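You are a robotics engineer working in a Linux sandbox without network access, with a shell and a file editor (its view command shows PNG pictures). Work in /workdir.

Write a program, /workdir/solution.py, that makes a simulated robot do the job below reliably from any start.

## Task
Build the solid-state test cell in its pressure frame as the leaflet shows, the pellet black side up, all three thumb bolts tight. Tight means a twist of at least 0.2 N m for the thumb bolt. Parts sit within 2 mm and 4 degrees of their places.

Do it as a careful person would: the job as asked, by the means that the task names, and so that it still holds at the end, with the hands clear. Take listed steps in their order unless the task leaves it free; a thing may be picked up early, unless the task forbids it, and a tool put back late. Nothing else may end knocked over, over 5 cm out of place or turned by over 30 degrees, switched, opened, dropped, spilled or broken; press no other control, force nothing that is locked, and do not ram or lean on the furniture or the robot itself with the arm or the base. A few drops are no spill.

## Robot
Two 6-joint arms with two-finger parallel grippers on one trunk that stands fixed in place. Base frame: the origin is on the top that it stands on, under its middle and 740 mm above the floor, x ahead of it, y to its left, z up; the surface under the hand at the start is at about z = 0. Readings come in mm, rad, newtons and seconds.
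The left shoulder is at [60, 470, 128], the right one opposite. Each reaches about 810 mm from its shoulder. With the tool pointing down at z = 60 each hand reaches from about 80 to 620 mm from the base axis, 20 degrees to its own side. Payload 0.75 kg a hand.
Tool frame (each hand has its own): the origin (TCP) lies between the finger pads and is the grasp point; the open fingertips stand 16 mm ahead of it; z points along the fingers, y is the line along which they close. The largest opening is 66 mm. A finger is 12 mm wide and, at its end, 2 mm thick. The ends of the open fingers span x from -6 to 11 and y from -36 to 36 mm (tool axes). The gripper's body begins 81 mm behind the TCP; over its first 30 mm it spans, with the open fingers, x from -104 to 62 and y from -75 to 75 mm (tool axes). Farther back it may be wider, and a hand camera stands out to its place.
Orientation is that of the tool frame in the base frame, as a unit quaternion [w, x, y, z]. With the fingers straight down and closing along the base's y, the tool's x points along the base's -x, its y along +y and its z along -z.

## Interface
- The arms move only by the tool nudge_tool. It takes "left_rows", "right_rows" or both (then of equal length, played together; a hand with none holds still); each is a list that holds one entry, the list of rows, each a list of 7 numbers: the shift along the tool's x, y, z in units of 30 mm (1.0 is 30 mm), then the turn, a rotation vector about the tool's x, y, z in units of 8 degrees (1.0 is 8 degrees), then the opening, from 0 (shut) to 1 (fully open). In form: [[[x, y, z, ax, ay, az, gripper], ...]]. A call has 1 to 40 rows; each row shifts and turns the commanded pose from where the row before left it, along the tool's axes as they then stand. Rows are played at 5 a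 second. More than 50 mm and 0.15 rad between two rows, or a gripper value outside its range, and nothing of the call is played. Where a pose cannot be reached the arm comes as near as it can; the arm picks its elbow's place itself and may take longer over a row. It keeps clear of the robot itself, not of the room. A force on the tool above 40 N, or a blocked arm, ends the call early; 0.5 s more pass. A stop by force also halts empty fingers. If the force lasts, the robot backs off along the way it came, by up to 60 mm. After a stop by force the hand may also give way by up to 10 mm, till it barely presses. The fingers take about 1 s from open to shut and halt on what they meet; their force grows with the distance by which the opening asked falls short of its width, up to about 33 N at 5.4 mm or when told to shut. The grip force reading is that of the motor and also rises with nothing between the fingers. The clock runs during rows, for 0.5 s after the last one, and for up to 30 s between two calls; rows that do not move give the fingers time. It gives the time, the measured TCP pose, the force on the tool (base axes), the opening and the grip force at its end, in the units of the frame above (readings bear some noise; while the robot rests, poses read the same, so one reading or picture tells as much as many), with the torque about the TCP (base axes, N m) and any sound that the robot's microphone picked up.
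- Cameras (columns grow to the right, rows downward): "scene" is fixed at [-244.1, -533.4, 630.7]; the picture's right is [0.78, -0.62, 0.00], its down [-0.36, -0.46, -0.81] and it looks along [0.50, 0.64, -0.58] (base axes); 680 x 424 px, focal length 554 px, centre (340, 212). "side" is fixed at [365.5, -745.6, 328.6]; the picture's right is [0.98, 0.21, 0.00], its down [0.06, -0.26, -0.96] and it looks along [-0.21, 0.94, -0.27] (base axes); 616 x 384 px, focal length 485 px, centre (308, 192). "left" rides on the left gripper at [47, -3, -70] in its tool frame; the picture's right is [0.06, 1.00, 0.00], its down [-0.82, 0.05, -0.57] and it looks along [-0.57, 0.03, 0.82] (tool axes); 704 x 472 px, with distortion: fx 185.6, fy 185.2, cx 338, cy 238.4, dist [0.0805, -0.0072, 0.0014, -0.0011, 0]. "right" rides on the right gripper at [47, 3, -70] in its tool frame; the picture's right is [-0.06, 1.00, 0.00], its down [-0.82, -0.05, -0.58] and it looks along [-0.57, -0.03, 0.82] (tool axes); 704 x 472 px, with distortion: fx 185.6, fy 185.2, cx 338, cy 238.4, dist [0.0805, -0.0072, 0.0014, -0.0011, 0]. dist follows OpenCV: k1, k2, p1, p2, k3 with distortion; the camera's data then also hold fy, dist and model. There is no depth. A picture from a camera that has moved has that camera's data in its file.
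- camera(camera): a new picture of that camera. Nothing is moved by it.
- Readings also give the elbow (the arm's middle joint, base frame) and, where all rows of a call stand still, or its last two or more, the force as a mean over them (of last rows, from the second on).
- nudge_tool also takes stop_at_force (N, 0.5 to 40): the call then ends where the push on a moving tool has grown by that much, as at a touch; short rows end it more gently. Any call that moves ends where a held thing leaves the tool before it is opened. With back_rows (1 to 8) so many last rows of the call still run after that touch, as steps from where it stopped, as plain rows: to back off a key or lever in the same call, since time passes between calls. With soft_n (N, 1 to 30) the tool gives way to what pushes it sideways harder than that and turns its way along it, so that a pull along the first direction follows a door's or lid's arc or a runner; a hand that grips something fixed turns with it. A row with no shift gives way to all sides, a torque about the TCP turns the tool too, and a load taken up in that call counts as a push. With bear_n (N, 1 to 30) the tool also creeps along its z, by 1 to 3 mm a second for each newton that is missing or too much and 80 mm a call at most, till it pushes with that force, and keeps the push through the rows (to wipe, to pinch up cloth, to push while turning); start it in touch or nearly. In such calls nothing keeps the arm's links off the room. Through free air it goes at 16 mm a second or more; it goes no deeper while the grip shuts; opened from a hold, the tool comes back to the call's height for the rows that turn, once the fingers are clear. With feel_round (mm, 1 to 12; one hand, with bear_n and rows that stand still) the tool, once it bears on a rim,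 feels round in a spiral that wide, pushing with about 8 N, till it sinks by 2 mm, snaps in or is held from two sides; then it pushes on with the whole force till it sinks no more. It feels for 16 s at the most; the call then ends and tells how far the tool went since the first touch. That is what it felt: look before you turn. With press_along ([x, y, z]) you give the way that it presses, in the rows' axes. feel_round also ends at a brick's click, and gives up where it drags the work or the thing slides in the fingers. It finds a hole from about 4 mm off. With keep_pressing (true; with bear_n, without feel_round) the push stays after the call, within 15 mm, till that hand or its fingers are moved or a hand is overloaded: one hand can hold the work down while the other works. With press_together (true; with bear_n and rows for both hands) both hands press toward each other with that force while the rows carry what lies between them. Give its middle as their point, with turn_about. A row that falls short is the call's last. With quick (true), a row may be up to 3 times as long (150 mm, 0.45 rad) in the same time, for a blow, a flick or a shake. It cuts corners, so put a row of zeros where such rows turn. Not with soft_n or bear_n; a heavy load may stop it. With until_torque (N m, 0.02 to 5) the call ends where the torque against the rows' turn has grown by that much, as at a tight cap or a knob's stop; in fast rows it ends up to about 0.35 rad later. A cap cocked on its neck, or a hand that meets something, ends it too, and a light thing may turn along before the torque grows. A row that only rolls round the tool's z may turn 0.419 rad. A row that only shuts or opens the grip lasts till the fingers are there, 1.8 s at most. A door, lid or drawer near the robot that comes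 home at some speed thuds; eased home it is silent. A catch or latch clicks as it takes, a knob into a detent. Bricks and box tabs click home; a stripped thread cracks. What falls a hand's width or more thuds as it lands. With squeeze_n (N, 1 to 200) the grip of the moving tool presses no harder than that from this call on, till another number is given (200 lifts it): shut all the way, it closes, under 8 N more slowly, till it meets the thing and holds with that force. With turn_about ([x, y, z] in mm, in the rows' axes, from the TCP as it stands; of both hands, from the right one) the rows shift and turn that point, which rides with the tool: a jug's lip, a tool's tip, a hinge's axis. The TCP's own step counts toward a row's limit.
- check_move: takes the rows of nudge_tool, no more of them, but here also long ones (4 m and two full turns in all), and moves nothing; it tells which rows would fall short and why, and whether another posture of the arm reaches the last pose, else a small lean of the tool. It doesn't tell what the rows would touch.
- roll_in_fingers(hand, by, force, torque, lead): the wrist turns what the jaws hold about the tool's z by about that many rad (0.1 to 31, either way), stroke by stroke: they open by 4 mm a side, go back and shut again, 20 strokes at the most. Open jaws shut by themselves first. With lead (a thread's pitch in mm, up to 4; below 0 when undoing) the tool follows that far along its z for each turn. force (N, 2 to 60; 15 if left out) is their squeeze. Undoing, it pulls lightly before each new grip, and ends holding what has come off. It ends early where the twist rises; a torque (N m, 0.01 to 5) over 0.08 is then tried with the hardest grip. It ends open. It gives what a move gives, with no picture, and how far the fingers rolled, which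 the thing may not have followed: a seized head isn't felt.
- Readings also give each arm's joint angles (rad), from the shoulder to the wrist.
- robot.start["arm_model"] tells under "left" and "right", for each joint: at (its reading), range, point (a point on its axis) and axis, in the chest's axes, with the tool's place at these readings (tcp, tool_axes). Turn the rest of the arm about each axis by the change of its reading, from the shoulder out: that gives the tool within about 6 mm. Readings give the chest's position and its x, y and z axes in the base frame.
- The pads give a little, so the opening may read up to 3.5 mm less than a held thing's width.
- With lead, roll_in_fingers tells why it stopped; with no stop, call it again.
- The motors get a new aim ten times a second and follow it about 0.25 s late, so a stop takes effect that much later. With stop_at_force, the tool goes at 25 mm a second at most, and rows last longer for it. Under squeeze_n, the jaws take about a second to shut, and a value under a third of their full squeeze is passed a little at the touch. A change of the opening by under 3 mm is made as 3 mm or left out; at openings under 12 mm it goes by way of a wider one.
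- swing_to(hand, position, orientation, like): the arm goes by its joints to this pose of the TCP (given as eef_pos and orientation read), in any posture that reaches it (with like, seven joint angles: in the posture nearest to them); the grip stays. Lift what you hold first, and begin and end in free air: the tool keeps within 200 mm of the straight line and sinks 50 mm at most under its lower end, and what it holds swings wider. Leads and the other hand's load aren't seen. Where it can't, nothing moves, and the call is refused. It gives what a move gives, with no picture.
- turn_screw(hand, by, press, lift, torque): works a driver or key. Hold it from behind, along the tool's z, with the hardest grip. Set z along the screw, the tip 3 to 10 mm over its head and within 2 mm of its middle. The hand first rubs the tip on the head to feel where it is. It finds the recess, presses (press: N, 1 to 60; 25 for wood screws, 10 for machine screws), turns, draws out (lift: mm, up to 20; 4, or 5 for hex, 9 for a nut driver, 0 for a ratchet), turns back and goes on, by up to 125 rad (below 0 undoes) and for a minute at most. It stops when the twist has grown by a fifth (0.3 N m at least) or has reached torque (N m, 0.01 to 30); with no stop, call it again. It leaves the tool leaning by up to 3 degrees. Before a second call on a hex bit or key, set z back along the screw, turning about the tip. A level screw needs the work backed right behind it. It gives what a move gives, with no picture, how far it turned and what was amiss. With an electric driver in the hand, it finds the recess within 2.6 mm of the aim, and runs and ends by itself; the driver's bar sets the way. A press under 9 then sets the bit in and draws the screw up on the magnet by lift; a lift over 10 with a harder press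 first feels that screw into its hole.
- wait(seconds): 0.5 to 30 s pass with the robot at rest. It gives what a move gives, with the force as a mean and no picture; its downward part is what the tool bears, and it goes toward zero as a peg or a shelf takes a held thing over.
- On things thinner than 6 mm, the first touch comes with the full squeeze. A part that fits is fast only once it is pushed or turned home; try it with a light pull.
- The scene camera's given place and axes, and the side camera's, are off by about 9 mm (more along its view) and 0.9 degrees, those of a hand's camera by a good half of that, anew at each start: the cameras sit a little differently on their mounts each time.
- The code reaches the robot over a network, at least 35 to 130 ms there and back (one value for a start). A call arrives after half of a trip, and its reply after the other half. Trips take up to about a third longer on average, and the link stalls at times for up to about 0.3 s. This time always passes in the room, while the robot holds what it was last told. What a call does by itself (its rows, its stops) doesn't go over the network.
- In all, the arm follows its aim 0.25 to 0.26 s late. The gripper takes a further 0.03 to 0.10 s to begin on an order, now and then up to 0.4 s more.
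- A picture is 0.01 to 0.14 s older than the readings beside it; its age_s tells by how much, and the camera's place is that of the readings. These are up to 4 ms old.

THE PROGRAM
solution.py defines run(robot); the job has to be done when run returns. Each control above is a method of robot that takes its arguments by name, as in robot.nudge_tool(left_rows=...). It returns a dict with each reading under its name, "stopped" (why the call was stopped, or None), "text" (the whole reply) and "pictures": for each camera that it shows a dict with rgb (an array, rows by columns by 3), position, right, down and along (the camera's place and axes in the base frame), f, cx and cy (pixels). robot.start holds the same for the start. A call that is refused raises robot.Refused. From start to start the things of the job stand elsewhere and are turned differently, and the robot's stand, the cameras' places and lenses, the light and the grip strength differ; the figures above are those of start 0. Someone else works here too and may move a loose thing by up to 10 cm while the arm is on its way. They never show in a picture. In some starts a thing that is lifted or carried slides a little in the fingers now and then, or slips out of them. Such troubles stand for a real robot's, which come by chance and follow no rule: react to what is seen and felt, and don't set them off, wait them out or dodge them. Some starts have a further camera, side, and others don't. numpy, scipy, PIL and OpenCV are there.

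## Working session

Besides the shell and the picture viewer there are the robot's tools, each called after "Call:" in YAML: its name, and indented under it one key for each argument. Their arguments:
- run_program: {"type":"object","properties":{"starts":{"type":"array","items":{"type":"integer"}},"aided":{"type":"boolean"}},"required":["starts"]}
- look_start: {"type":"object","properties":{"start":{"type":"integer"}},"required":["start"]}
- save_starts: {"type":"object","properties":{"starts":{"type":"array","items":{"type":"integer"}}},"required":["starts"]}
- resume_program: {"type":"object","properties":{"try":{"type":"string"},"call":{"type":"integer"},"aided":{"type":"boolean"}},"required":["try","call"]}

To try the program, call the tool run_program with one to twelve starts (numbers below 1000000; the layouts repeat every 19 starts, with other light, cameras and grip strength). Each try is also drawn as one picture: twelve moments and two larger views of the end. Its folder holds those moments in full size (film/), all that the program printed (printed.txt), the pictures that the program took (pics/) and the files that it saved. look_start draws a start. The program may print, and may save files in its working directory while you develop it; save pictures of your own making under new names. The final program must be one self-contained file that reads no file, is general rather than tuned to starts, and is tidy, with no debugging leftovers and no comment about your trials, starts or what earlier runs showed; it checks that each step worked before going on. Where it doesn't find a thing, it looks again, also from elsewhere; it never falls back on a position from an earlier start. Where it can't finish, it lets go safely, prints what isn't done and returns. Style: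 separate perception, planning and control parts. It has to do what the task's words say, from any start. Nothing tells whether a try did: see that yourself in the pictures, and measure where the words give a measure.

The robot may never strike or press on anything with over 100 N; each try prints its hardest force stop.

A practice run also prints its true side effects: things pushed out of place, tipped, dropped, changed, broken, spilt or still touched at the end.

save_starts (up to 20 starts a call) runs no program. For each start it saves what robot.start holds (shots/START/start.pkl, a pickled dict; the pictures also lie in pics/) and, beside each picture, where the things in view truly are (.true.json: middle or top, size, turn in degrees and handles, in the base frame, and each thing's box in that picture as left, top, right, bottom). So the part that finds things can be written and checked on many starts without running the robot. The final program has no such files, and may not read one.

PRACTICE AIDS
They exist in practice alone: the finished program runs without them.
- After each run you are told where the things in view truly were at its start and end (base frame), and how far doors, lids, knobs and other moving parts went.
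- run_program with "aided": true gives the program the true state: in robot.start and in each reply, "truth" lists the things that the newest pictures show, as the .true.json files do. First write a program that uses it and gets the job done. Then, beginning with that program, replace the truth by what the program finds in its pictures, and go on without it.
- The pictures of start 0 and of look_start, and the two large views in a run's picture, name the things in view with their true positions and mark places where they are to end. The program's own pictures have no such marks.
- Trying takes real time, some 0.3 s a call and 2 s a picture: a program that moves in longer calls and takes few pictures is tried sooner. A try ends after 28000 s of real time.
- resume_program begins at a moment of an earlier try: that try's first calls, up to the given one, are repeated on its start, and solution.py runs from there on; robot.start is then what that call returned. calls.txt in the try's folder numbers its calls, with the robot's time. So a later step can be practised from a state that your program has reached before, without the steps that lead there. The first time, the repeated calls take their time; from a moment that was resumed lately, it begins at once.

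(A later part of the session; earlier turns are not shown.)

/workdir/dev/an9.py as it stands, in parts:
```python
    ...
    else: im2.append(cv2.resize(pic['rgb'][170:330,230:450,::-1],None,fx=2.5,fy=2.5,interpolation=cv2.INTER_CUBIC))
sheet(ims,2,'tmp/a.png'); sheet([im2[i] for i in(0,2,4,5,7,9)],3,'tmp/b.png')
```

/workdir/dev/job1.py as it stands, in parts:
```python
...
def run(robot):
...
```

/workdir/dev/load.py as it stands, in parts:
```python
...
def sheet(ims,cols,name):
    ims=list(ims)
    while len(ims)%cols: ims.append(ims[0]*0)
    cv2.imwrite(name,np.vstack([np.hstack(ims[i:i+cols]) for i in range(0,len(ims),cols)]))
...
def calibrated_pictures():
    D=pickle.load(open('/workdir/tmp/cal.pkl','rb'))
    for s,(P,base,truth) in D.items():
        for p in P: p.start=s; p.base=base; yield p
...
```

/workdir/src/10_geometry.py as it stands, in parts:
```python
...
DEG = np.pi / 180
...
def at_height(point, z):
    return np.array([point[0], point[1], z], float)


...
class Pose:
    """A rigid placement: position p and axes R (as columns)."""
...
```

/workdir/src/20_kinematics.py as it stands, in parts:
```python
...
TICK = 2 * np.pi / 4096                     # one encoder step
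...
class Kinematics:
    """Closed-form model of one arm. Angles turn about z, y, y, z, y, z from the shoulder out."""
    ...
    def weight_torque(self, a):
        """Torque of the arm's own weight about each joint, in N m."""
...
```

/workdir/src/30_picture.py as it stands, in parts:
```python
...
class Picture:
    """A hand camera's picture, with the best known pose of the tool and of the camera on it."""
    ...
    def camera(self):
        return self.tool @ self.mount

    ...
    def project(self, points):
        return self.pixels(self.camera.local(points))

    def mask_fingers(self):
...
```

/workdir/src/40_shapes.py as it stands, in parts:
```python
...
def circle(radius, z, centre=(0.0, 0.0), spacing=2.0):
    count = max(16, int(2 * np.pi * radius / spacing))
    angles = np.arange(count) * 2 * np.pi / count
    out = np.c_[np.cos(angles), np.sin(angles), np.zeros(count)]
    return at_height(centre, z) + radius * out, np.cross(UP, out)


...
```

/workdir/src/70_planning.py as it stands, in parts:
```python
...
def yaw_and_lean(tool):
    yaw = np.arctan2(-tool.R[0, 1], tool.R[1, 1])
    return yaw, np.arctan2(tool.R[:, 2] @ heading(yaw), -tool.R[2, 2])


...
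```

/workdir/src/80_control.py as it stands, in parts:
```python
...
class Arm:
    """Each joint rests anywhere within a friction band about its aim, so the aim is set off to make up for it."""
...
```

Call:
run_program:
  starts: [3,5,7,2]
  aided: true

```text
start 3: the program crashed; ended at 403 s after 381 calls; force stops 1, the hardest at 42 N; side effects: test cell leaflet is still touched; picture: runs/020_start3/film.png
truly, at the start (base frame, mm): pressure frame base middle [225.0, 6.0, 11.0], turned 49.0 degrees; white insulator cup middle [320.0, 415.0, 7.0], turned -26.0 degrees; steel piston middle [211.0, 314.0, 19.0], turned -75.0 degrees; seal ring middle [363.0, 198.0, 24.0], turned -99.0 degrees; cell body middle [195.0, 160.0, 19.0], turned 62.0 degrees; steel jacket middle [362.0, 51.0, 12.0], turned -13.0 degrees; cell pellet middle [370.0, 242.0, 25.0], turned -99.0 degrees; seal ring middle [355.0, 153.0, 24.0], turned -99.0 degrees; brass piston middle [526.0, 305.0, 12.0], turned 107.0 degrees; black insulator cap middle [358.0, -66.0, 7.0], turned -93.0 degrees; pressure plate middle [69.0, -268.0, 14.0], turned 82.0 degrees; spacer sleeve middle [272.0, -136.0, 54.0], turned -113.0 degrees; spacer sleeve middle [252.0, -184.0, 54.0], turned -113.0 degrees; spacer sleeve middle [231.0, -232.0, 54.0], turned -113.0 degrees; thumb bolt middle [315.0, -155.0, 63.0], turned -113.0 degrees; thumb bolt middle [296.0, -204.0, 63.0], turned -113.0 degrees
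truly, at the end (base frame, mm): pressure frame base middle [225.0, 6.0, 11.0], turned 49.0 degrees; white insulator cup middle [225.0, 5.0, 24.0], turned -98.0 degrees; steel piston middle [226.0, 5.0, 46.0], turned -98.0 degrees; seal ring middle [226.0, 5.0, 41.0], turned -126.0 degrees; cell body middle [226.0, 5.0, 62.0], turned 60.0 degrees; steel jacket middle [226.0, 4.0, 61.0], turned -28.0 degrees; cell pellet middle [226.0, 5.0, 79.0], turned -130.0 degrees; seal ring middle [226.0, 5.0, 81.0], turned -124.0 degrees; brass piston middle [520.0, 316.0, 12.0], turned 87.0 degrees; black insulator cap middle [305.0, -33.0, 7.0], turned -72.0 degrees; pressure plate middle [69.0, -268.0, 14.0], turned 82.0 degrees; spacer sleeve middle [272.0, -136.0, 54.0], turned -113.0 degrees; spacer sleeve middle [252.0, -184.0, 54.0], turned -113.0 degrees; spacer sleeve middle [231.0, -232.0, 54.0], turned -113.0 degrees; thumb bolt middle [315.0, -155.0, 63.0], turned -113.0 degrees; thumb bolt middle [296.0, -204.0, 63.0], turned -113.0 degrees
0.99 23
  released at [228.32, 5.17, 77.01]
  base change [0.03, -0.08, -0.13] [0.05, 0.06, 0.06] 1.0 156
  after [0.0, -0.0, 65.0] 0.08 0.0 0
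take upper seal ring left 0 d1 [4.53, -2.04, 0.34] 0.96 d2 [0.35, 0.43, 0.71] 0.92 hold [1.58, -0.05, 16.47] 0.86 open 21.6 2.6
  hold change [-0.02, 0.02, 0.0] [0.0, -0.11, -0.0] 0.69 53
  base change [0.04, 0.06, -0.25] [0.04, 0.01, 0.09] 1.0 114
  miss [0.14, -0.2, 0.38]
  lower 81.5:81.0(0.1,0.2) 80.0:80.3(0.1,-0.1) 78.5:80.4(0.1,-0.4) 77.0:80.4(0.3,-0.7) 75.5:80.1(0.5,-0.9)
  hold change [-0.53, 0.05, -0.2] [-0.04, 0.02, -0.0] 0.86 53
  released at [229.59, 3.42, 80.45]
  base change [-0.27, -0.29, -0.1] [0.04, 0.07, 0.12] 1.0 156
  after [0.37, 0.58, 83.29] 0.43 0.99 65
Traceback (most recent call last):
  File "solution.py", line 1229, in run
    j.fit(T(k)[0],Pose([0,0,0]))
    ~~~~~^^^^^^^^^^^^^^^^^^^^^^^
  File "solution.py", line 1194, in fit
    self.take(t.arm,thing,t.take_yaw,t.lean); self.put(t.arm,thing,local,t.put_yaw,t.lean,k.entry,k.seat); return t.arm
    ~~~~~~~~~^^^^^^^^^^^^^^^^^^^^^^^^^^^^^^^
  File "solution.py", line 1119, in take
    arm.follow([straight(arm.tool,tool.shifted(UP*rise)),straight(tool.shifted(UP*rise),tool.shifted(UP*1.5))],50.); arm.settle(tool,1.0)
                                                                                                                     ~~~~~~~~~~^^^^^^^^^^
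  File "solution.py", line 1033, in settle
    self.step(tool)
    ~~~~~~~~~^^^^^^
  File "solution.py", line 1023, in step
    self.swing(self.aim(goal, way))
    ~~~~~~~~~~^^^^^^^^^^^^^^^^^^^^^
  File "solution.py", line 1221, in g
    a=self.angles; b=self.aimed; f(self,aim,**kw); MOVES.append((name,self.side,b,self.aimed,a,self.angles,self.link.readings['time_s'],self.hold and self.hold.kind.name,self.bias.copy()))
                                 ~^^^^^^^^^^^^^^^
  File "solution.py", line 969, in swing
    self.check(reply)
    ~~~~~~~~~~^^^^^^^
  File "solution.py", line 983, in check
    raise Trouble("the %s arm was stopped: %s" % (self.side, reply["stopped"] or "out of reach"))
<run_path>.Trouble: the left arm was stopped: stopped (left hand): the force on the tool passed its limit at 42 N (the readings are from after the stop); the commanded pose is now the measured one

start 5: the program crashed; ended at 678 s after 611 calls; force stops 0; side effects: tc sleeve2 is still touched; picture: runs/020_start5/film.png
truly, at the start (base frame, mm): pressure frame base middle [272.0, -32.0, 11.0], turned 102.0 degrees; white insulator cup middle [465.0, 249.0, 7.0], turned 84.0 degrees; steel piston middle [276.0, 159.0, 19.0], turned 139.0 degrees; seal ring middle [362.0, 171.0, 24.0], turned -98.0 degrees; cell body middle [88.0, -14.0, 19.0], turned 101.0 degrees; steel jacket middle [416.0, -26.0, 12.0], turned 80.0 degrees; cell pellet middle [368.0, 214.0, 25.0], turned -98.0 degrees; seal ring middle [356.0, 125.0, 24.0], turned -98.0 degrees; brass piston middle [360.0, 350.0, 12.0], turned 35.0 degrees; black insulator cap middle [195.0, -163.0, 7.0], turned -104.0 degrees; pressure plate middle [220.0, -365.0, 14.0], turned 133.0 degrees;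 spacer sleeve middle [352.0, -193.0, 54.0], turned -69.0 degrees; spacer sleeve middle [371.0, -242.0, 54.0], turned -69.0 degrees; spacer sleeve middle [389.0, -291.0, 54.0], turned -69.0 degrees; thumb bolt middle [396.0, -177.0, 63.0], turned -69.0 degrees; thumb bolt middle [417.0, -226.0, 63.0], turned -69.0 degrees
truly, at the end (base frame, mm): pressure frame base middle [272.0, -32.0, 11.0], turned 102.0 degrees; white insulator cup middle [272.0, -32.0, 24.0], turned 46.0 degrees; steel piston middle [273.0, -31.0, 46.0], turned 129.0 degrees; seal ring middle [272.0, -31.0, 41.0], turned -121.0 degrees; cell body middle [273.0, -31.0, 61.0], turned 13.0 degrees; steel jacket middle [273.0, -31.0, 60.0], turned 91.0 degrees; seal ring middle [273.0, -31.0, 80.0], turned -115.0 degrees; brass piston middle [273.0, -31.0, 83.0], turned 20.0 degrees; black insulator cap middle [273.0, -31.0, 98.0], turned -135.0 degrees; pressure plate middle [220.0, -365.0, 14.0], turned 133.0 degrees; spacer sleeve middle [228.0, -41.0, 61.0], turned -76.0 degrees; spacer sleeve middle [302.0, -66.0, 61.0], turned 12.0 degrees; spacer sleeve middle [390.0, -291.0, 90.0], turned -69.0 degrees; thumb bolt middle [396.0, -177.0, 63.0], turned -69.0 degrees; thumb bolt middle [417.0, -226.0, 63.0], turned -69.0 degrees; thumb bolt middle [435.0, -275.0, 63.0], turned -69.0 degrees
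0.92 144
  after [1.07, -1.32, 90.64] 0.23 0.84 101
take spacer sleeve right 0 d1 [6.27, 1.75, -0.09] 0.95 d2 [0.22, 0.27, -0.52] 0.91 hold [3.33, 0.13, 87.27] 0.88 open 12.8 19.9
  hold change [-0.25, -0.25, -0.54] [0.24, -0.36, -0.0] 0.94 111
  base change [0.62, -0.18, -0.03] [-0.03, -0.04, 0.11] 0.95 86
  miss [0.16, 0.12, 0.51]
  lower 21.5:21.6(-0.7,1.0) 20.0:20.6(0.1,0.3) 18.5:19.6(0.1,0.3) 17.0:17.1(-0.6,0.5) 14.5:16.7(0.3,0.8) 13.0:16.6(0.5,1.5) 11.5:16.5(1.2,2.7)
  hold change [1.7, -1.5, -0.76] [1.09, 1.02, 0.01] 0.92 113
  released at [233.32, -39.55, 17.28]
  base change [0.6, -0.71, -0.29] [-0.03, -0.04, 0.05] 0.92 117
  after [0.27, 44.73, 14.84] 0.32 0.97 130
take spacer sleeve right 0 d1 [6.49, 1.8, -0.12] 0.92 d2 [-0.26, 0.32, -0.45] 0.89 hold [4.68, 0.06, 88.23] 0.92 open 12.8 19.7
  hold change [-0.13, 0.13, -0.57] [-0.11, -0.34, 0.0] 0.92 113
  base change [0.37, 0.35, -0.07] [0.0, -0.02, 0.05] 1.0 88
  miss [0.18, -0.04, 0.48]
  lower 21.5:21.9(0.7,0.4) 20.0:21.0(0.8,0.2) 18.5:18.3(-0.1,0.4) 17.0:17.4(0.2,-0.1) 14.5:16.1(0.4,0.7) 13.0:16.1(0.4,0.2) 11.5:16.1(0.3,0.9)
  hold change [-0.14, 0.69, -0.37] [-0.51, -0.16, 0.0] 0.93 114
  released at [306.25, -62.52, 16.46]
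  base change [0.09, 0.04, -0.23] [0.01, -0.03, 0.04] 0.97 115
  after [-39.88, -22.7, 15.09] 0.1 0.94 130
take spacer sleeve right 0 d1 [7.08, 2.23, -0.44] 0.95 d2 [0.02, 0.18, -0.55] 0.89 hold [2.6, -0.03, 88.36] 0.92 open 12.8 18.9
Traceback (most recent call last):
  File "solution.py", line 1230, in run
    for p in BOLT_PLACES: j.fit(max(T(Kinds.sleeve),key=lambda t:t.pose.p[1]),Pose(p))
                          ~~~~~^^^^^^^^^^^^^^^^^^^^^^^^^^^^^^^^^^^^^^^^^^^^^^^^^^^^^^^
  File "solution.py", line 1194, in fit
    self.take(t.arm,thing,t.take_yaw,t.lean); self.put(t.arm,thing,local,t.put_yaw,t.lean,k.entry,k.seat); return t.arm
                                              ~~~~~~~~^^^^^^^^^^^^^^^^^^^^^^^^^^^^^^^^^^^^^^^^^^^^^^^^^^^
  File "solution.py", line 1160, in put
    arm.travel(gripping(k,at_height(place.p,entry+18),yaw,lean))
    ~~~~~~~~~~^^^^^^^^^^^^^^^^^^^^^^^^^^^^^^^^^^^^^^^^^^^^^^^^^^
  File "solution.py", line 1011, in travel
    raise Trouble("no clear way for the %s arm" % self.side)
<run_path>.Trouble: no clear way for the right arm

start 7: the program crashed; ended at 152 s after 119 calls; force stops 0; side effects: none; picture: runs/020_start7/film.png
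truly, at the start (base frame, mm): pressure frame base middle [284.0, 17.0, 11.0], turned 18.0 degrees; white insulator cup middle [163.0, 204.0, 7.0], turned -90.0 degrees; steel piston middle [46.0, 234.0, 19.0], turned 22.0 degrees; seal ring middle [319.0, 189.0, 24.0], turned -96.0 degrees; cell body middle [233.0, 276.0, 19.0], turned -80.0 degrees; steel jacket middle [406.0, -18.0, 12.0], turned 135.0 degrees; cell pellet middle [324.0, 233.0, 25.0], turned -96.0 degrees; seal ring middle [315.0, 144.0, 24.0], turned -96.0 degrees; brass piston middle [433.0, 380.0, 12.0], turned 176.0 degrees; black insulator cap middle [183.0, -143.0, 7.0], turned -101.0 degrees; pressure plate middle [241.0, -295.0, 14.0], turned 20.0 degrees; spacer sleeve middle [385.0, -119.0, 54.0], turned -92.0 degrees; spacer sleeve middle [383.0, -171.0, 54.0], turned -92.0 degrees; spacer sleeve middle [382.0, -223.0, 54.0], turned -92.0 degrees; thumb bolt middle [432.0, -121.0, 63.0], turned -92.0 degrees; thumb bolt middle [432.0, -174.0, 63.0], turned -92.0 degrees
truly, at the end (base frame, mm): pressure frame base middle [284.0, 17.0, 11.0], turned 18.0 degrees; white insulator cup middle [284.0, 16.0, 24.0], turned -85.0 degrees; steel piston middle [47.0, 232.0, 19.0], turned 20.0 degrees; seal ring middle [319.0, 189.0, 24.0], turned -96.0 degrees; cell body middle [233.0, 276.0, 19.0], turned -80.0 degrees; steel jacket middle [406.0, -18.0, 12.0], turned 135.0 degrees; cell pellet middle [324.0, 233.0, 25.0], turned -96.0 degrees; seal ring middle [315.0, 144.0, 24.0], turned -96.0 degrees; brass piston middle [433.0, 380.0, 12.0], turned 176.0 degrees; black insulator cap middle [183.0, -143.0, 7.0], turned -101.0 degrees; pressure plate middle [241.0, -295.0, 14.0],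 turned 20.0 degrees; spacer sleeve middle [385.0, -119.0, 54.0], turned -92.0 degrees; spacer sleeve middle [383.0, -171.0, 54.0], turned -92.0 degrees; spacer sleeve middle [382.0, -223.0, 54.0], turned -92.0 degrees; thumb bolt middle [432.0, -121.0, 63.0], turned -92.0 degrees; thumb bolt middle [432.0, -174.0, 63.0], turned -92.0 degrees
.12, 1.69] [3.66, 5.85, -5.54]
base [285.87, 16.29, 0.0] 18.27
take white cup left 0 d1 [1.13, -1.15, 0.31] 0.9 d2 [0.23, -0.28, -0.21] 0.81 hold [2.67, -0.11, 21.49] 0.85 open 39.4 12.1
  hold change [0.1, -0.0, -0.07] [0.07, -0.1, -0.0] 0.78 126
  base change [0.39, 0.06, 0.02] [0.11, -0.03, 0.07] 0.91 114
  miss [-0.34, 0.51, -0.43]
  lower 21.5:21.6(-0.0,-0.5) 20.0:20.5(-0.0,-0.1) 18.5:18.1(-0.0,0.1) 17.0:18.3(-0.1,0.3) 15.5:17.2(-0.1,-0.3) 14.0:17.2(-0.1,-0.2) 12.5:17.2(-0.1,-0.3)
  hold change [-0.49, 0.05, 0.5] [-0.32, -0.94, -0.0] 0.8 128
  released at [286.29, 16.15, 17.03]
  base change [0.23, -0.09, 0.06] [0.1, -0.05, 0.11] 0.95 131
  after [0.09, -0.69, 16.71] 0.92 0.94 121
take steel piston left 25 d1 [2.21, -1.07, 0.03] 0.65 d2 [-0.13, 0.04, 0.18] 0.65 hold [13.74, -0.01, 35.3] 0.62 open 12.1 18.2
Traceback (most recent call last):
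  File "solution.py", line 1229, in run
    j.fit(T(k)[0],Pose([0,0,0]))
    ~~~~~^^^^^^^^^^^^^^^^^^^^^^^
  File "solution.py", line 1197, in fit
    self.take(t.arm,thing,t.take_yaw,t.lean); self.put(t.arm,thing,t.place,t.put_yaw,t.lean,0.,0.)
    ~~~~~~~~~^^^^^^^^^^^^^^^^^^^^^^^^^^^^^^^
  File "solution.py", line 1126, in take
    arm.glide(arm.tool.shifted(UP*rise))
    ~~~~~~~~~^^^^^^^^^^^^^^^^^^^^^^^^^^^
  File "solution.py", line 1016, in glide
    self.follow([straight(self.tool, goal)], speed)
    ~~~~~~~~~~~^^^^^^^^^^^^^^^^^^^^^^^^^^^^^^^^^^^^
  File "solution.py", line 1005, in follow
    self.play(aims)
    ~~~~~~~~~^^^^^^
  File "solution.py", line 1221, in g
    a=self.angles; b=self.aimed; f(self,aim,**kw); MOVES.append((name,self.side,b,self.aimed,a,self.angles,self.link.readings['time_s'],self.hold and self.hold.kind.name,self.bias.copy()))
                                 ~^^^^^^^^^^^^^^^
  File "solution.py", line 978, in play
    self.check(self.link.call("nudge_tool", **{self.side + "_rows": [rows]}, **options))
    ~~~~~~~~~~^^^^^^^^^^^^^^^^^^^^^^^^^^^^^^^^^^^^^^^^^^^^^^^^^^^^^^^^^^^^^^^^^^^^^^^^^^
  File "solution.py", line 983, in check
    raise Trouble("the %s arm was stopped: %s" % (self.side, reply["stopped"] or "out of reach"))
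<run_path>.Trouble: the left arm was stopped: stopped in row 6 (left hand): the held thing left the tool; the commanded pose is now the measured one

start 2: the program crashed; ended at 157 s after 120 calls; force stops 0; side effects: none; picture: runs/020_start2/film.png
truly, at the start (base frame, mm): pressure frame base middle [210.0, 23.0, 11.0], turned -77.0 degrees; white insulator cup middle [164.0, 289.0, 7.0], turned 29.0 degrees; steel piston middle [454.0, 232.0, 19.0], turned 30.0 degrees; seal ring middle [300.0, 216.0, 24.0], turned -72.0 degrees; cell body middle [36.0, 155.0, 19.0], turned -61.0 degrees; steel jacket middle [373.0, 9.0, 12.0], turned 177.0 degrees; cell pellet middle [286.0, 257.0, 25.0], turned -72.0 degrees; seal ring middle [315.0, 172.0, 24.0], turned -72.0 degrees; brass piston middle [271.0, -115.0, 12.0], turned 139.0 degrees; black insulator cap middle [204.0, -120.0, 7.0], turned 102.0 degrees; pressure plate middle [9.0, -246.0, 14.0], turned 172.0 degrees; spacer sleeve middle [273.0, -213.0, 54.0], turned -78.0 degrees; spacer sleeve middle [283.0, -263.0, 54.0], turned -78.0 degrees; spacer sleeve middle [293.0, -314.0, 54.0], turned -78.0 degrees; thumb bolt middle [318.0, -204.0, 63.0], turned -78.0 degrees; thumb bolt middle [331.0, -255.0, 63.0], turned -78.0 degrees
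truly, at the end (base frame, mm): pressure frame base middle [210.0, 23.0, 11.0], turned -77.0 degrees; white insulator cup middle [211.0, 23.0, 24.0], turned 3.0 degrees; steel piston middle [377.0, 130.0, 19.0], turned 13.0 degrees; seal ring middle [300.0, 216.0, 24.0], turned -72.0 degrees; cell body middle [36.0, 155.0, 19.0], turned -61.0 degrees; steel jacket middle [373.0, 9.0, 12.0], turned 177.0 degrees; cell pellet middle [286.0, 257.0, 25.0], turned -72.0 degrees; seal ring middle [315.0, 172.0, 24.0], turned -72.0 degrees; brass piston middle [271.0, -115.0, 12.0], turned 139.0 degrees; black insulator cap middle [204.0, -120.0, 7.0], turned 102.0 degrees; pressure plate middle [9.0, -246.0, 14.0], turned 172.0 degrees; spacer sleeve middle [273.0, -213.0, 54.0], turned -78.0 degrees; spacer sleeve middle [283.0, -263.0, 54.0], turned -78.0 degrees; spacer sleeve middle [293.0, -314.0, 54.0], turned -78.0 degrees; thumb bolt middle [318.0, -204.0, 63.0], turned -78.0 degrees; thumb bolt middle [331.0, -255.0, 63.0], turned -78.0 degrees
88 hold [3.02, 0.01, 21.18] 0.82 open 39.3 12.7
  hold change [-0.02, -0.02, 0.09] [0.01, -0.56, -0.0] 0.81 127
  base change [0.28, 0.2, 0.26] [0.22, -0.07, 0.14] 0.93 105
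  miss [-0.08, -0.38, -0.09]
  lower 21.5:21.3(0.4,0.3) 20.0:20.6(0.7,0.5) 18.5:19.3(0.5,-0.0) 17.0:18.1(0.2,0.0) 14.5:16.8(0.3,-0.3) 13.0:16.7(0.5,-0.5) 11.5:16.7(0.5,-0.5)
  hold change [-0.27, -0.02, 0.27] [-0.28, -0.61, -0.0] 0.8 128
  released at [213.72, 25.2, 16.88]
  base change [-0.17, -0.05, 0.28] [0.19, -0.07, 0.09] 0.94 130
  after [0.57, 0.16, 16.69] 0.42 0.79 121
take steel piston left 0 d1 [1.65, 2.52, 0.3] 0.7 d2 [-0.15, 0.4, 1.08] 0.71 hold [3.13, 0.18, 36.08] 0.7 open 12.0 18.1
Traceback (most recent call last):
  File "solution.py", line 1229, in run
    j.fit(T(k)[0],Pose([0,0,0]))
    ~~~~~^^^^^^^^^^^^^^^^^^^^^^^
  File "solution.py", line 1194, in fit
    self.take(t.arm,thing,t.take_yaw,t.lean); self.put(t.arm,thing,local,t.put_yaw,t.lean,k.entry,k.seat); return t.arm
                                              ~~~~~~~~^^^^^^^^^^^^^^^^^^^^^^^^^^^^^^^^^^^^^^^^^^^^^^^^^^^
  File "solution.py", line 1160, in put
    arm.travel(gripping(k,at_height(place.p,entry+18),yaw,lean))
    ~~~~~~~~~~^^^^^^^^^^^^^^^^^^^^^^^^^^^^^^^^^^^^^^^^^^^^^^^^^^
  File "solution.py", line 1013, in travel
    self.follow(legs, 150.0 if self.hold is None else 120.0)
    ~~~~~~~~~~~^^^^^^^^^^^^^^^^^^^^^^^^^^^^^^^^^^^^^^^^^^^^^
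  File "solution.py", line 1005, in follow
    self.play(aims)
    ~~~~~~~~~^^^^^^
  File "solution.py", line 1221, in g
    a=self.angles; b=self.aimed; f(self,aim,**kw); MOVES.append((name,self.side,b,self.aimed,a,self.angles,self.link.readings['time_s'],self.hold and self.hold.kind.name,self.bias.copy()))
                                 ~^^^^^^^^^^^^^^^
  File "solution.py", line 978, in play
    self.check(self.link.call("nudge_tool", **{self.side + "_rows": [rows]}, **options))
    ~~~~~~~~~~^^^^^^^^^^^^^^^^^^^^^^^^^^^^^^^^^^^^^^^^^^^^^^^^^^^^^^^^^^^^^^^^^^^^^^^^^^
  File "solution.py", line 983, in check
    raise Trouble("the %s arm was stopped: %s" % (self.side, reply["stopped"] or "out of reach"))
<run_path>.Trouble: the left arm was stopped: stopped in row 10 (left hand): the held thing left the tool; the commanded pose is now the measured one
```

```bash
cd /workdir; tail -8 runs/020_start7/calls.txt; tail -8 runs/020_start2/calls.txt; ls runs/020_start2/film; grep -A7 "take pellet" runs/020_start[35]/printed.txt | cut -c24-260;  grep -A32 "take upper" runs/020_start5/printed.txt | cut -c1-260
```

```text
112 144.2 s swing_to
113 145.0 s swing_to
114 145.7 s swing_to
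115 146.5 s swing_to
116 147.3 s swing_to
117 149.9 s nudge_tool
118 149.9 s camera
119 151.6 s nudge_tool
113 147.0 s camera
114 147.9 s swing_to
115 148.8 s swing_to
116 151.4 s nudge_tool
117 151.5 s camera
118 153.3 s nudge_tool
119 154.1 s swing_to
120 157.2 s nudge_tool
00_0s.png
01_11s.png
02_24s.png
03_36s.png
04_47s.png
05_64s.png
06_85s.png
07_99s.png
08_114s.png
09_127s.png
10_141s.png
11_157s.png
.txt:take pellet left 0 d1 [4.17, -1.54, 0.17] 0.93 d2 [0.02, 0.16, 0.4] 0.9 hold [2.75, 0.09, 18.99] 1.0 open 12.0 4.4
.txt-  hold change [0.15, -0.11, -0.21] [-0.0, -0.17, -0.0] 1.0 23
.txt-  base change [-0.1, -0.3, 0.24] [0.02, 0.04, 0.07] 1.0 120
.txt-  miss [-0.0, -0.06, 0.15]
.txt-  lower 79.5:77.6(-0.3,1.0) 78.0:77.3(-0.3,0.8) 76.5:77.2(-0.3,0.5)
.txt-  hold change [-0.47, 0.05, 0.23] [-0.02, 0.3, 0.0] 0.99 23
.txt-  released at [228.32, 5.17, 77.01]
.txt-  base change [0.03, -0.08, -0.13] [0.05, 0.06, 0.06] 1.0 156

.txt:take pellet left 0 d1 [3.63, 3.12, -0.25] 0.86 d2 [0.02, 0.05, -0.3] 0.89 hold [1.78, -0.0, 19.04] 1.0 open 12.2 5.1
.txt-  hold change [0.08, -0.02, 0.04] [-0.03, 0.04, -0.0] 1.0 22
.txt-  base change [0.27, -0.26, -0.07] [-0.04, -0.03, 0.03] 0.98 121
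.txt-  miss [-0.31, 0.38, -0.16]
.txt-  lower 79.5:77.6(-0.4,0.2) 78.0:79.7(0.1,-0.5) 76.5:77.2(-0.0,-0.2)
.txt-  hold change [-0.05, -0.17, 0.04] [-0.02, -0.25, -0.0] 0.63 22
.txt-  released at [276.05, -29.94, 77.2]
.txt-  base change [0.21, -0.04, 0.31] [-0.03, -0.03, -0.03] 0.98 150
take upper seal ring left 0 d1 [4.47, 2.45, 0.07] 0.99 d2 [-0.14, -0.06, -0.06] 0.91 hold [1.92, 0.1, 17.54] 0.76 open 21.8 2.3
  hold change [0.32, -0.15, 0.04] [0.05, -0.15, -0.0] 0.64 54
  base change [-0.1, -0.14, 0.17] [0.0, -0.03, -0.01] 0.98 113
  miss [0.35, -0.52, 0.25]
  lower 81.5:81.3(-0.7,0.1) 80.0:81.3(-0.1,0.4) 78.5:79.4(0.2,-0.4) 77.0:79.3(0.1,-0.6) 75.5:79.3(0.4,-1.1) 74.0:79.3(0.6,-1.4)
  hold change [-0.13, 0.15, -0.4] [0.02, -0.44, -0.0] 0.87 54
  released at [276.78, -31.69, 79.8]
  base change [0.21, -0.31, 0.21] [-0.03, -0.02, -0.04] 0.99 150
  after [0.63, 0.6, 81.97] 0.57 0.8 65
take brass piston left 0 d1 [3.6, 2.04, -1.86] 0.69 d2 [-0.16, -0.82, 0.78] 0.67 hold [3.33, 0.12, 29.49] 0.8 open 31.0 17.9
  hold change [-0.02, 0.03, 0.11] [-0.47, -0.21, 0.0] 0.83 54
  base change [0.56, -0.24, 0.1] [-0.04, -0.05, 0.02] 0.98 113
  miss [-0.37, -0.2, 0.29]
  lower 83.0:82.6(-0.2,-0.3) 81.5:78.9(-0.4,-0.1) 80.0:79.1(-0.5,-0.0) 78.5:78.8(-0.3,-0.5) 76.0:76.3(-0.4,-0.8) 73.5:75.0(0.2,-0.4) 72.0:70.1(-0.2,-0.0) 69.5:69.9(-0.3,-0.2) 67.0:69.7(0.2,-0.9) 65.5:69.7(0.3,-1.2)
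  hold change [-0.13, 0.2, 0.07] [-0.37, -0.17, 0.0] 0.92 54
  released at [277.4, -31.72, 70.0]
  base change [0.07, -0.22, 0.06] [-0.01, -0.0, -0.04] 0.98 152
  after [-1.71, -0.66, 69.0] 0.55 0.81 83
take black cap right 0 d1 [5.5, 1.55, 0.06] 0.85 d2 [-0.08, 0.3, -0.25] 0.88 hold [2.05, 0.04, 19.86] 0.84 open 38.9 12.6
  hold change [0.06, -0.04, 0.04] [-0.03, 0.07, 0.0] 0.83 73
  base change [0.52, -0.06, -0.24] [-0.01, -0.05, -0.01] 0.99 112
  miss [0.55, 0.23, -0.05]
  lower 95.5:95.2(0.3,0.5) 94.0:95.1(0.9,0.2) 92.5:93.4(0.1,0.5) 91.0:91.4(0.1,0.5) 88.5:90.8(0.8,0.9) 87.0:90.7(1.1,1.3) 85.5:90.5(1.1,2.0)
  hold change [0.07, -0.0, 0.02] [-0.07, 0.34, -0.0] 0.88 73
  released at [277.55, -28.33, 90.63]
  base change [0.09, -0.19, -0.24] [0.01, -0.03, 0.03] 0.92 144
  after [1.07, -1.32, 90.64] 0.23 0.84 101
take spacer sleeve right 0 d1 [6.27, 1.75, -0.09] 0.95 d2 [0.22, 0.27, -0.52] 0.91 hold [3.33, 0.13, 87.27] 0.88 open 12.8 19.9
  hold change [-0.25, -0.25, -0.54] [0.24, -0.36, -0.0] 0.94 111
  base change [0.62, -0.18, -0.03] [-0.03, -0.04, 0.11] 0.95 86
  miss [0.16, 0.12, 0.51]
  lower 21.5:21.6(-0.7,1.0) 20.0:20.6(0.1,0.3) 18.5:19.6(0.1,0.3) 17.0:17.1(-0.6,0.5) 14.5:16.7(0.3,0.8) 13.0:16.6(0.5,1.5) 11.5:16.5(1.2,2.7)
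  hold change [1.7, -1.5, -0.76] [1.09, 1.02, 0.01] 0.92 113
```

View /workdir/runs/020_start2/film.png

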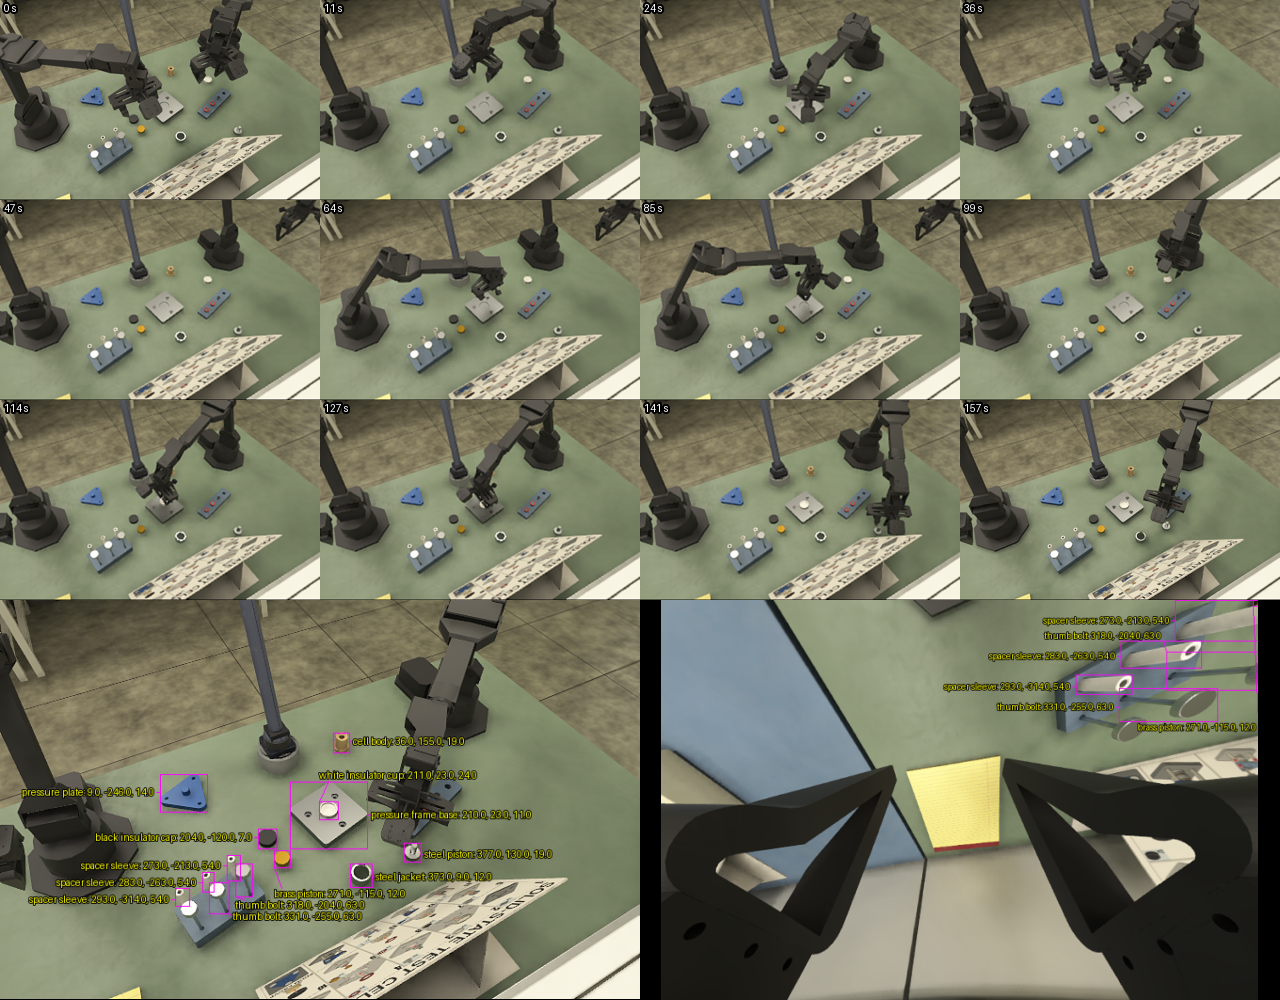

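```bash
cd /workdir; cat >> dev/load.py <<'E'

import os
def run_pictures(run,pick=lambda e:True):
    """pictures of a logged run, with the poses believed at the time"""
    L=pickle.load(open(f'/workdir/runs/{run}/log.pkl','rb')); L=L[0] if isinstance(L,tuple) else L
    files=sorted(f for f in glob.glob(f'/workdir/runs/{run}/pics/*.png') if not os.path.basename(f).startswith('000'))
    for e in L:
        if not pick(e): continue
        f,c,d=e['lens']; p=Picture(dict(rgb=cv2.imread(files[e['n']-1])[:,:,::-1].copy(),f=f[0],fy=f[1],cx=c[0],cy=c[1],dist=d),e['angles'],Pose(*e['tool']),Pose(*e['mount']),e['opening'])
        p.mask_fingers(); p.e=e; p.tag=e['tag']; p.base=e['base'] and Pose(*e['base']); p.h=e['side']; yield p
def zoom(p,point,half=45,size=300,label=None,pts=()):
    c=p.project(np.array(point,float)); k=size/(2*half); A=np.array([[-k,0,size/2+k*c[0]],[0,-k,size/2+k*c[1]]])
    im=cv2.warpAffine(np.ascontiguousarray(p.rgb[:,:,::-1]),A,(size,size),flags=cv2.INTER_CUBIC)
    if len(pts):
        for u in p.project(pts)@A[:,:2].T+A[:,2]: cv2.circle(im,(int(u[0]*4),int(u[1]*4)),4,(0,0,255),-1,cv2.LINE_AA,2)
    cv2.putText(im,label or p.tag,(3,12),0,.45,(0,255,255),1); return im
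E
cat > dev/v1.py <<'E'
exec(open('dev/load.py').read())
ims=[]
for run in('020_start3','020_start5'):
    for p in run_pictures(run,lambda e:'pellet' in e['tag'] and e['tag'].split()[0] in('hover','entry','down','open','after')):
        ims.append(zoom(p,at_height(p.base.p,80),40 if 'after' not in p.tag else 28,320))
sheet(ims,5,'tmp/a.png')
E
python3 dev/v1.py
```

```text
(no output)
```

View /workdir/tmp/a.png

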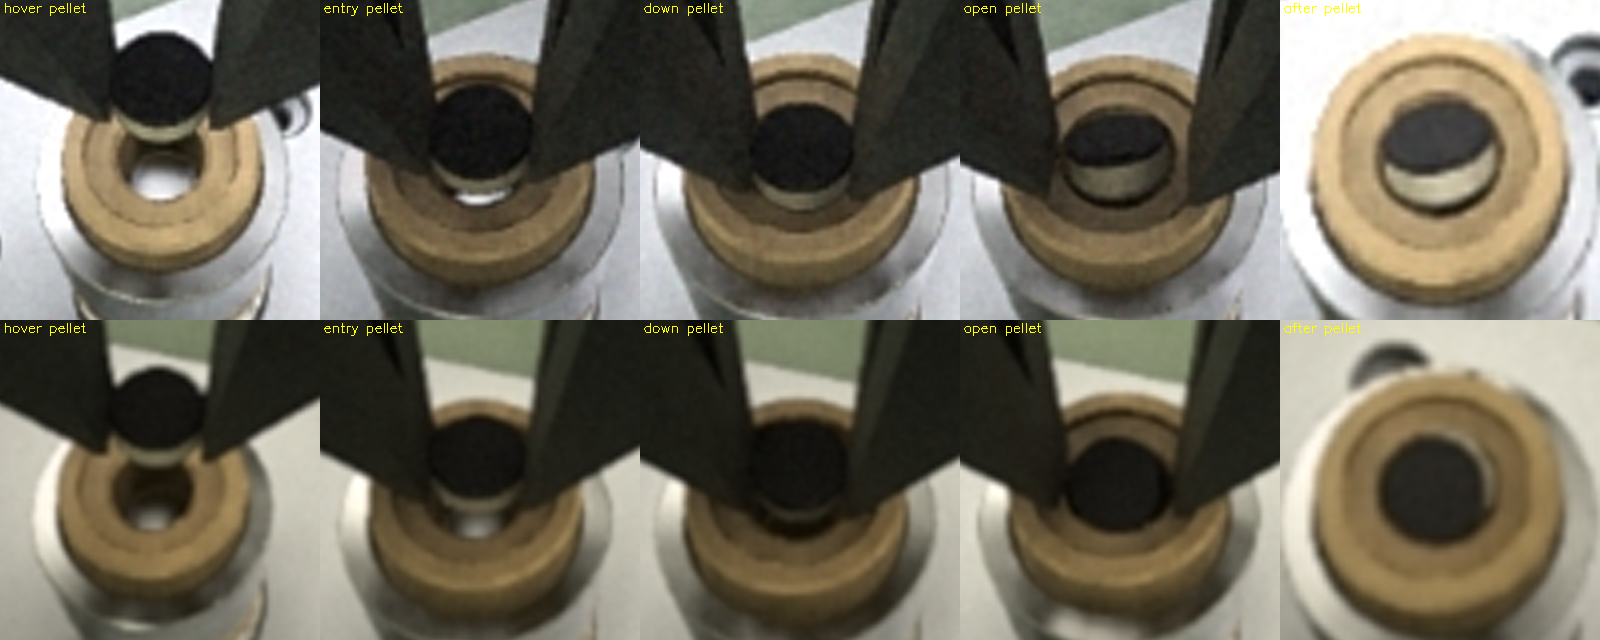

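```bash
cd /workdir; cat > dev/an25.py <<'E'
exec(open('dev/load.py').read())
st=pickle.load(open('shots/5/start.pkl','rb')); K={h:Kinematics(st['arm_model'][h],np.array([0,0,128.])) for h in('left','right')}
for run in('020_start5','020_start3','020_start7','020_start2'):
  L,M=pickle.load(open(f'runs/{run}/log.pkl','rb'))
  for side in('left','right'):
    R=[]
    for i,(name,h,b,aim,a0,a1,t,hold,bias) in enumerate(M):
        if h!=side or name!='swing' or hold: continue
        prev=M[i-1]; long_=prev[0]=='play' and np.abs(prev[3]-prev[2]).max()>1e-6
        w=K[h].weight_torque(a1); d=(a1-(prev[4] if long_ else a0))/TICK
        way=(aim-a1-Arm.SAG*w)/TICK
        R.append((long_,d,way,w,(a1-a0)/TICK))
    print(run,side,len(R))
    for j in range(6):
        s=''
        for long_ in(False,True):
            for sg in(1,-1):
                v=np.array([r[2][j] for r in R if r[0]==long_ and r[1][j]*sg>(8 if long_ else .8)])
                s+=' | %s%+d n%3d %5.1f sd %.1f'%('L' if long_ else 's',sg,len(v),v.mean(),v.std()) if len(v)>1 else ' |'+' '*24
        v=np.array([r[2][j] for r in R if not r[0] and abs(r[1][j])<.8]); mv=np.array([abs(r[1][j]) for r in R if not r[0] and abs(r[1][j])>.8])
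        if len(v)>2 and len(mv)>2 and run[-1] in '53': print('  j%d'%j,s,'| stuck',np.percentile(v,[3,97]).round(1),'jump',np.percentile(mv,[10,50,90]).round(1))
E
python3 dev/an25.py
```

```text
020_start5 left 62
  j0  | s+1 n  7   2.0 sd 1.8 | s-1 n  4  -2.7 sd 1.2 | L+1 n 13   2.8 sd 1.8 | L-1 n  8  -2.3 sd 0.8 | stuck [-5.2  2. ] jump [1.3 2.2 5.1]
  j1  | s+1 n 10   6.2 sd 2.5 | s-1 n  3  -7.4 sd 0.1 | L+1 n 15   7.5 sd 1.2 | L-1 n 14  -5.5 sd 4.0 | stuck [-2.4  1.4] jump [1.  1.7 3.1]
  j2  | s+1 n  3   3.9 sd 3.0 | s-1 n  7  -3.7 sd 1.1 | L+1 n 16   4.9 sd 1.2 | L-1 n 13  -1.9 sd 4.0 | stuck [-5.7  6.3] jump [1.5 2.8 3.4]
  j3  | s+1 n  7   1.7 sd 1.1 | s-1 n  7   0.5 sd 1.1 | L+1 n  3   1.4 sd 0.9 | L-1 n  4  -0.0 sd 0.9 | stuck [-2.3  3.4] jump [1.2 1.7 3.4]
  j4  | s+1 n 14  -0.8 sd 2.0 | s-1 n 10  -0.8 sd 1.2 | L+1 n 15  -0.4 sd 2.4 | L-1 n 17  -1.1 sd 1.5 | stuck [-4.7 -0.9] jump [1.4 2.7 5.7]
  j5  | s+1 n  4   0.7 sd 1.4 | s-1 n 12  -3.0 sd 2.2 | L+1 n  8   1.0 sd 2.7 | L-1 n  4  -3.3 sd 1.7 | stuck [-5.8  3.5] jump [1.3 3.3 6.2]
020_start5 right 54
  j0  | s+1 n  2   4.4 sd 0.2 | s-1 n  4  -3.2 sd 0.8 | L+1 n  7   2.5 sd 2.1 | L-1 n 11  -1.6 sd 1.8 | stuck [-4.2  2.9] jump [0.9 2.2 3.1]
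  j1  | s+1 n  4   7.5 sd 0.4 | s-1 n  5  -5.1 sd 5.2 | L+1 n 14   8.2 sd 2.5 | L-1 n 15  -2.9 sd 5.2 | stuck [-4.4 11. ] jump [1.1 2.1 3.8]
  j2  | s+1 n  6   5.3 sd 0.6 |                         | L+1 n 17   4.8 sd 3.0 | L-1 n 12  -5.5 sd 3.6 | stuck [-3.6  3.8] jump [1.3 2.6 3.6]
  j3  | s+1 n  5   0.3 sd 0.7 | s-1 n  8  -0.2 sd 1.5 | L+1 n  5   0.3 sd 2.0 | L-1 n  5  -1.4 sd 1.4 | stuck [-2.7  1.4] jump [1.2 2.1 4.6]
  j4  | s+1 n  6  -1.5 sd 0.9 | s-1 n 14  -0.6 sd 2.1 | L+1 n 14   0.8 sd 2.6 | L-1 n 15  -1.1 sd 1.8 | stuck [-3.9 -0.8] jump [1.2 3.3 7.2]
  j5  | s+1 n  5   2.3 sd 2.0 | s-1 n  7  -1.1 sd 1.9 | L+1 n  8   5.3 sd 1.3 | L-1 n  9  -1.9 sd 3.1 | stuck [-6.7  5.2] jump [1.3 3.3 6.5]
020_start3 left 66
  j0  | s+1 n  3   2.8 sd 0.5 | s-1 n  2  -3.2 sd 0.4 | L+1 n 12   3.7 sd 4.8 | L-1 n  6  -2.3 sd 2.0 | stuck [-0.6  4.3] jump [1.3 2.1 3.3]
  j1  | s+1 n 11   5.5 sd 1.9 | s-1 n 10  -0.5 sd 16.3 | L+1 n 15   9.4 sd 4.6 | L-1 n 16  -5.3 sd 4.8 | stuck [-8.7 47.9] jump [1.  2.1 4.6]
  j2  | s+1 n 10   8.8 sd 6.9 | s-1 n 11  -3.8 sd 1.2 | L+1 n 19   4.0 sd 4.4 | L-1 n 13  -3.3 sd 3.1 | stuck [-0.6 23. ] jump [1.1 2.8 7.1]
  j3  | s+1 n 10   0.8 sd 2.3 | s-1 n 10  -0.9 sd 2.1 | L+1 n  4   1.4 sd 1.1 | L-1 n  3  -0.9 sd 1.6 | stuck [-2.7  6.6] jump [1.3 3.3 7.1]
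  j4  | s+1 n 14   0.7 sd 3.7 | s-1 n 13   0.9 sd 4.1 | L+1 n 13   1.1 sd 1.9 | L-1 n 19   0.3 sd 2.8 | stuck [-2.8  6.2] jump [1.3 3.1 5.2]
  j5  | s+1 n 12   0.8 sd 3.1 | s-1 n  9  -3.2 sd 3.5 | L+1 n  5   2.6 sd 1.5 | L-1 n  5  -3.8 sd 2.4 | stuck [-8.9  6. ] jump [1.3 3.3 6.5]
020_start3 right 10
020_start7 left 21
020_start7 right 10
020_start2 left 20
020_start2 right 10
```

```bash
cd /workdir; cat > dev/v2.py <<'E'
exec(open('dev/load.py').read())
ims=[]
for p in calibrated_pictures():
    if p.tag=='survey' and p.start==5:
        im=np.ascontiguousarray(p.rgb[::-1,::-1,::-1]); cv2.putText(im,str(p.camera.p.round())+str(np.round(np.array(yaw_and_lean(p.tool))/DEG)),(5,20),0,.6,(0,255,255),1); ims.append(cv2.resize(im,None,fx=.75,fy=.75,interpolation=cv2.INTER_AREA))
sheet(ims,3,'tmp/a.png')
ims=[cv2.resize(cv2.imread(f'shots/{s}/pics/000_scene.png'),(400,250),interpolation=cv2.INTER_AREA) for s in range(19)]
sheet(ims,4,'tmp/b.png')
E
python3 dev/v2.py
```

```text
(no output)
```

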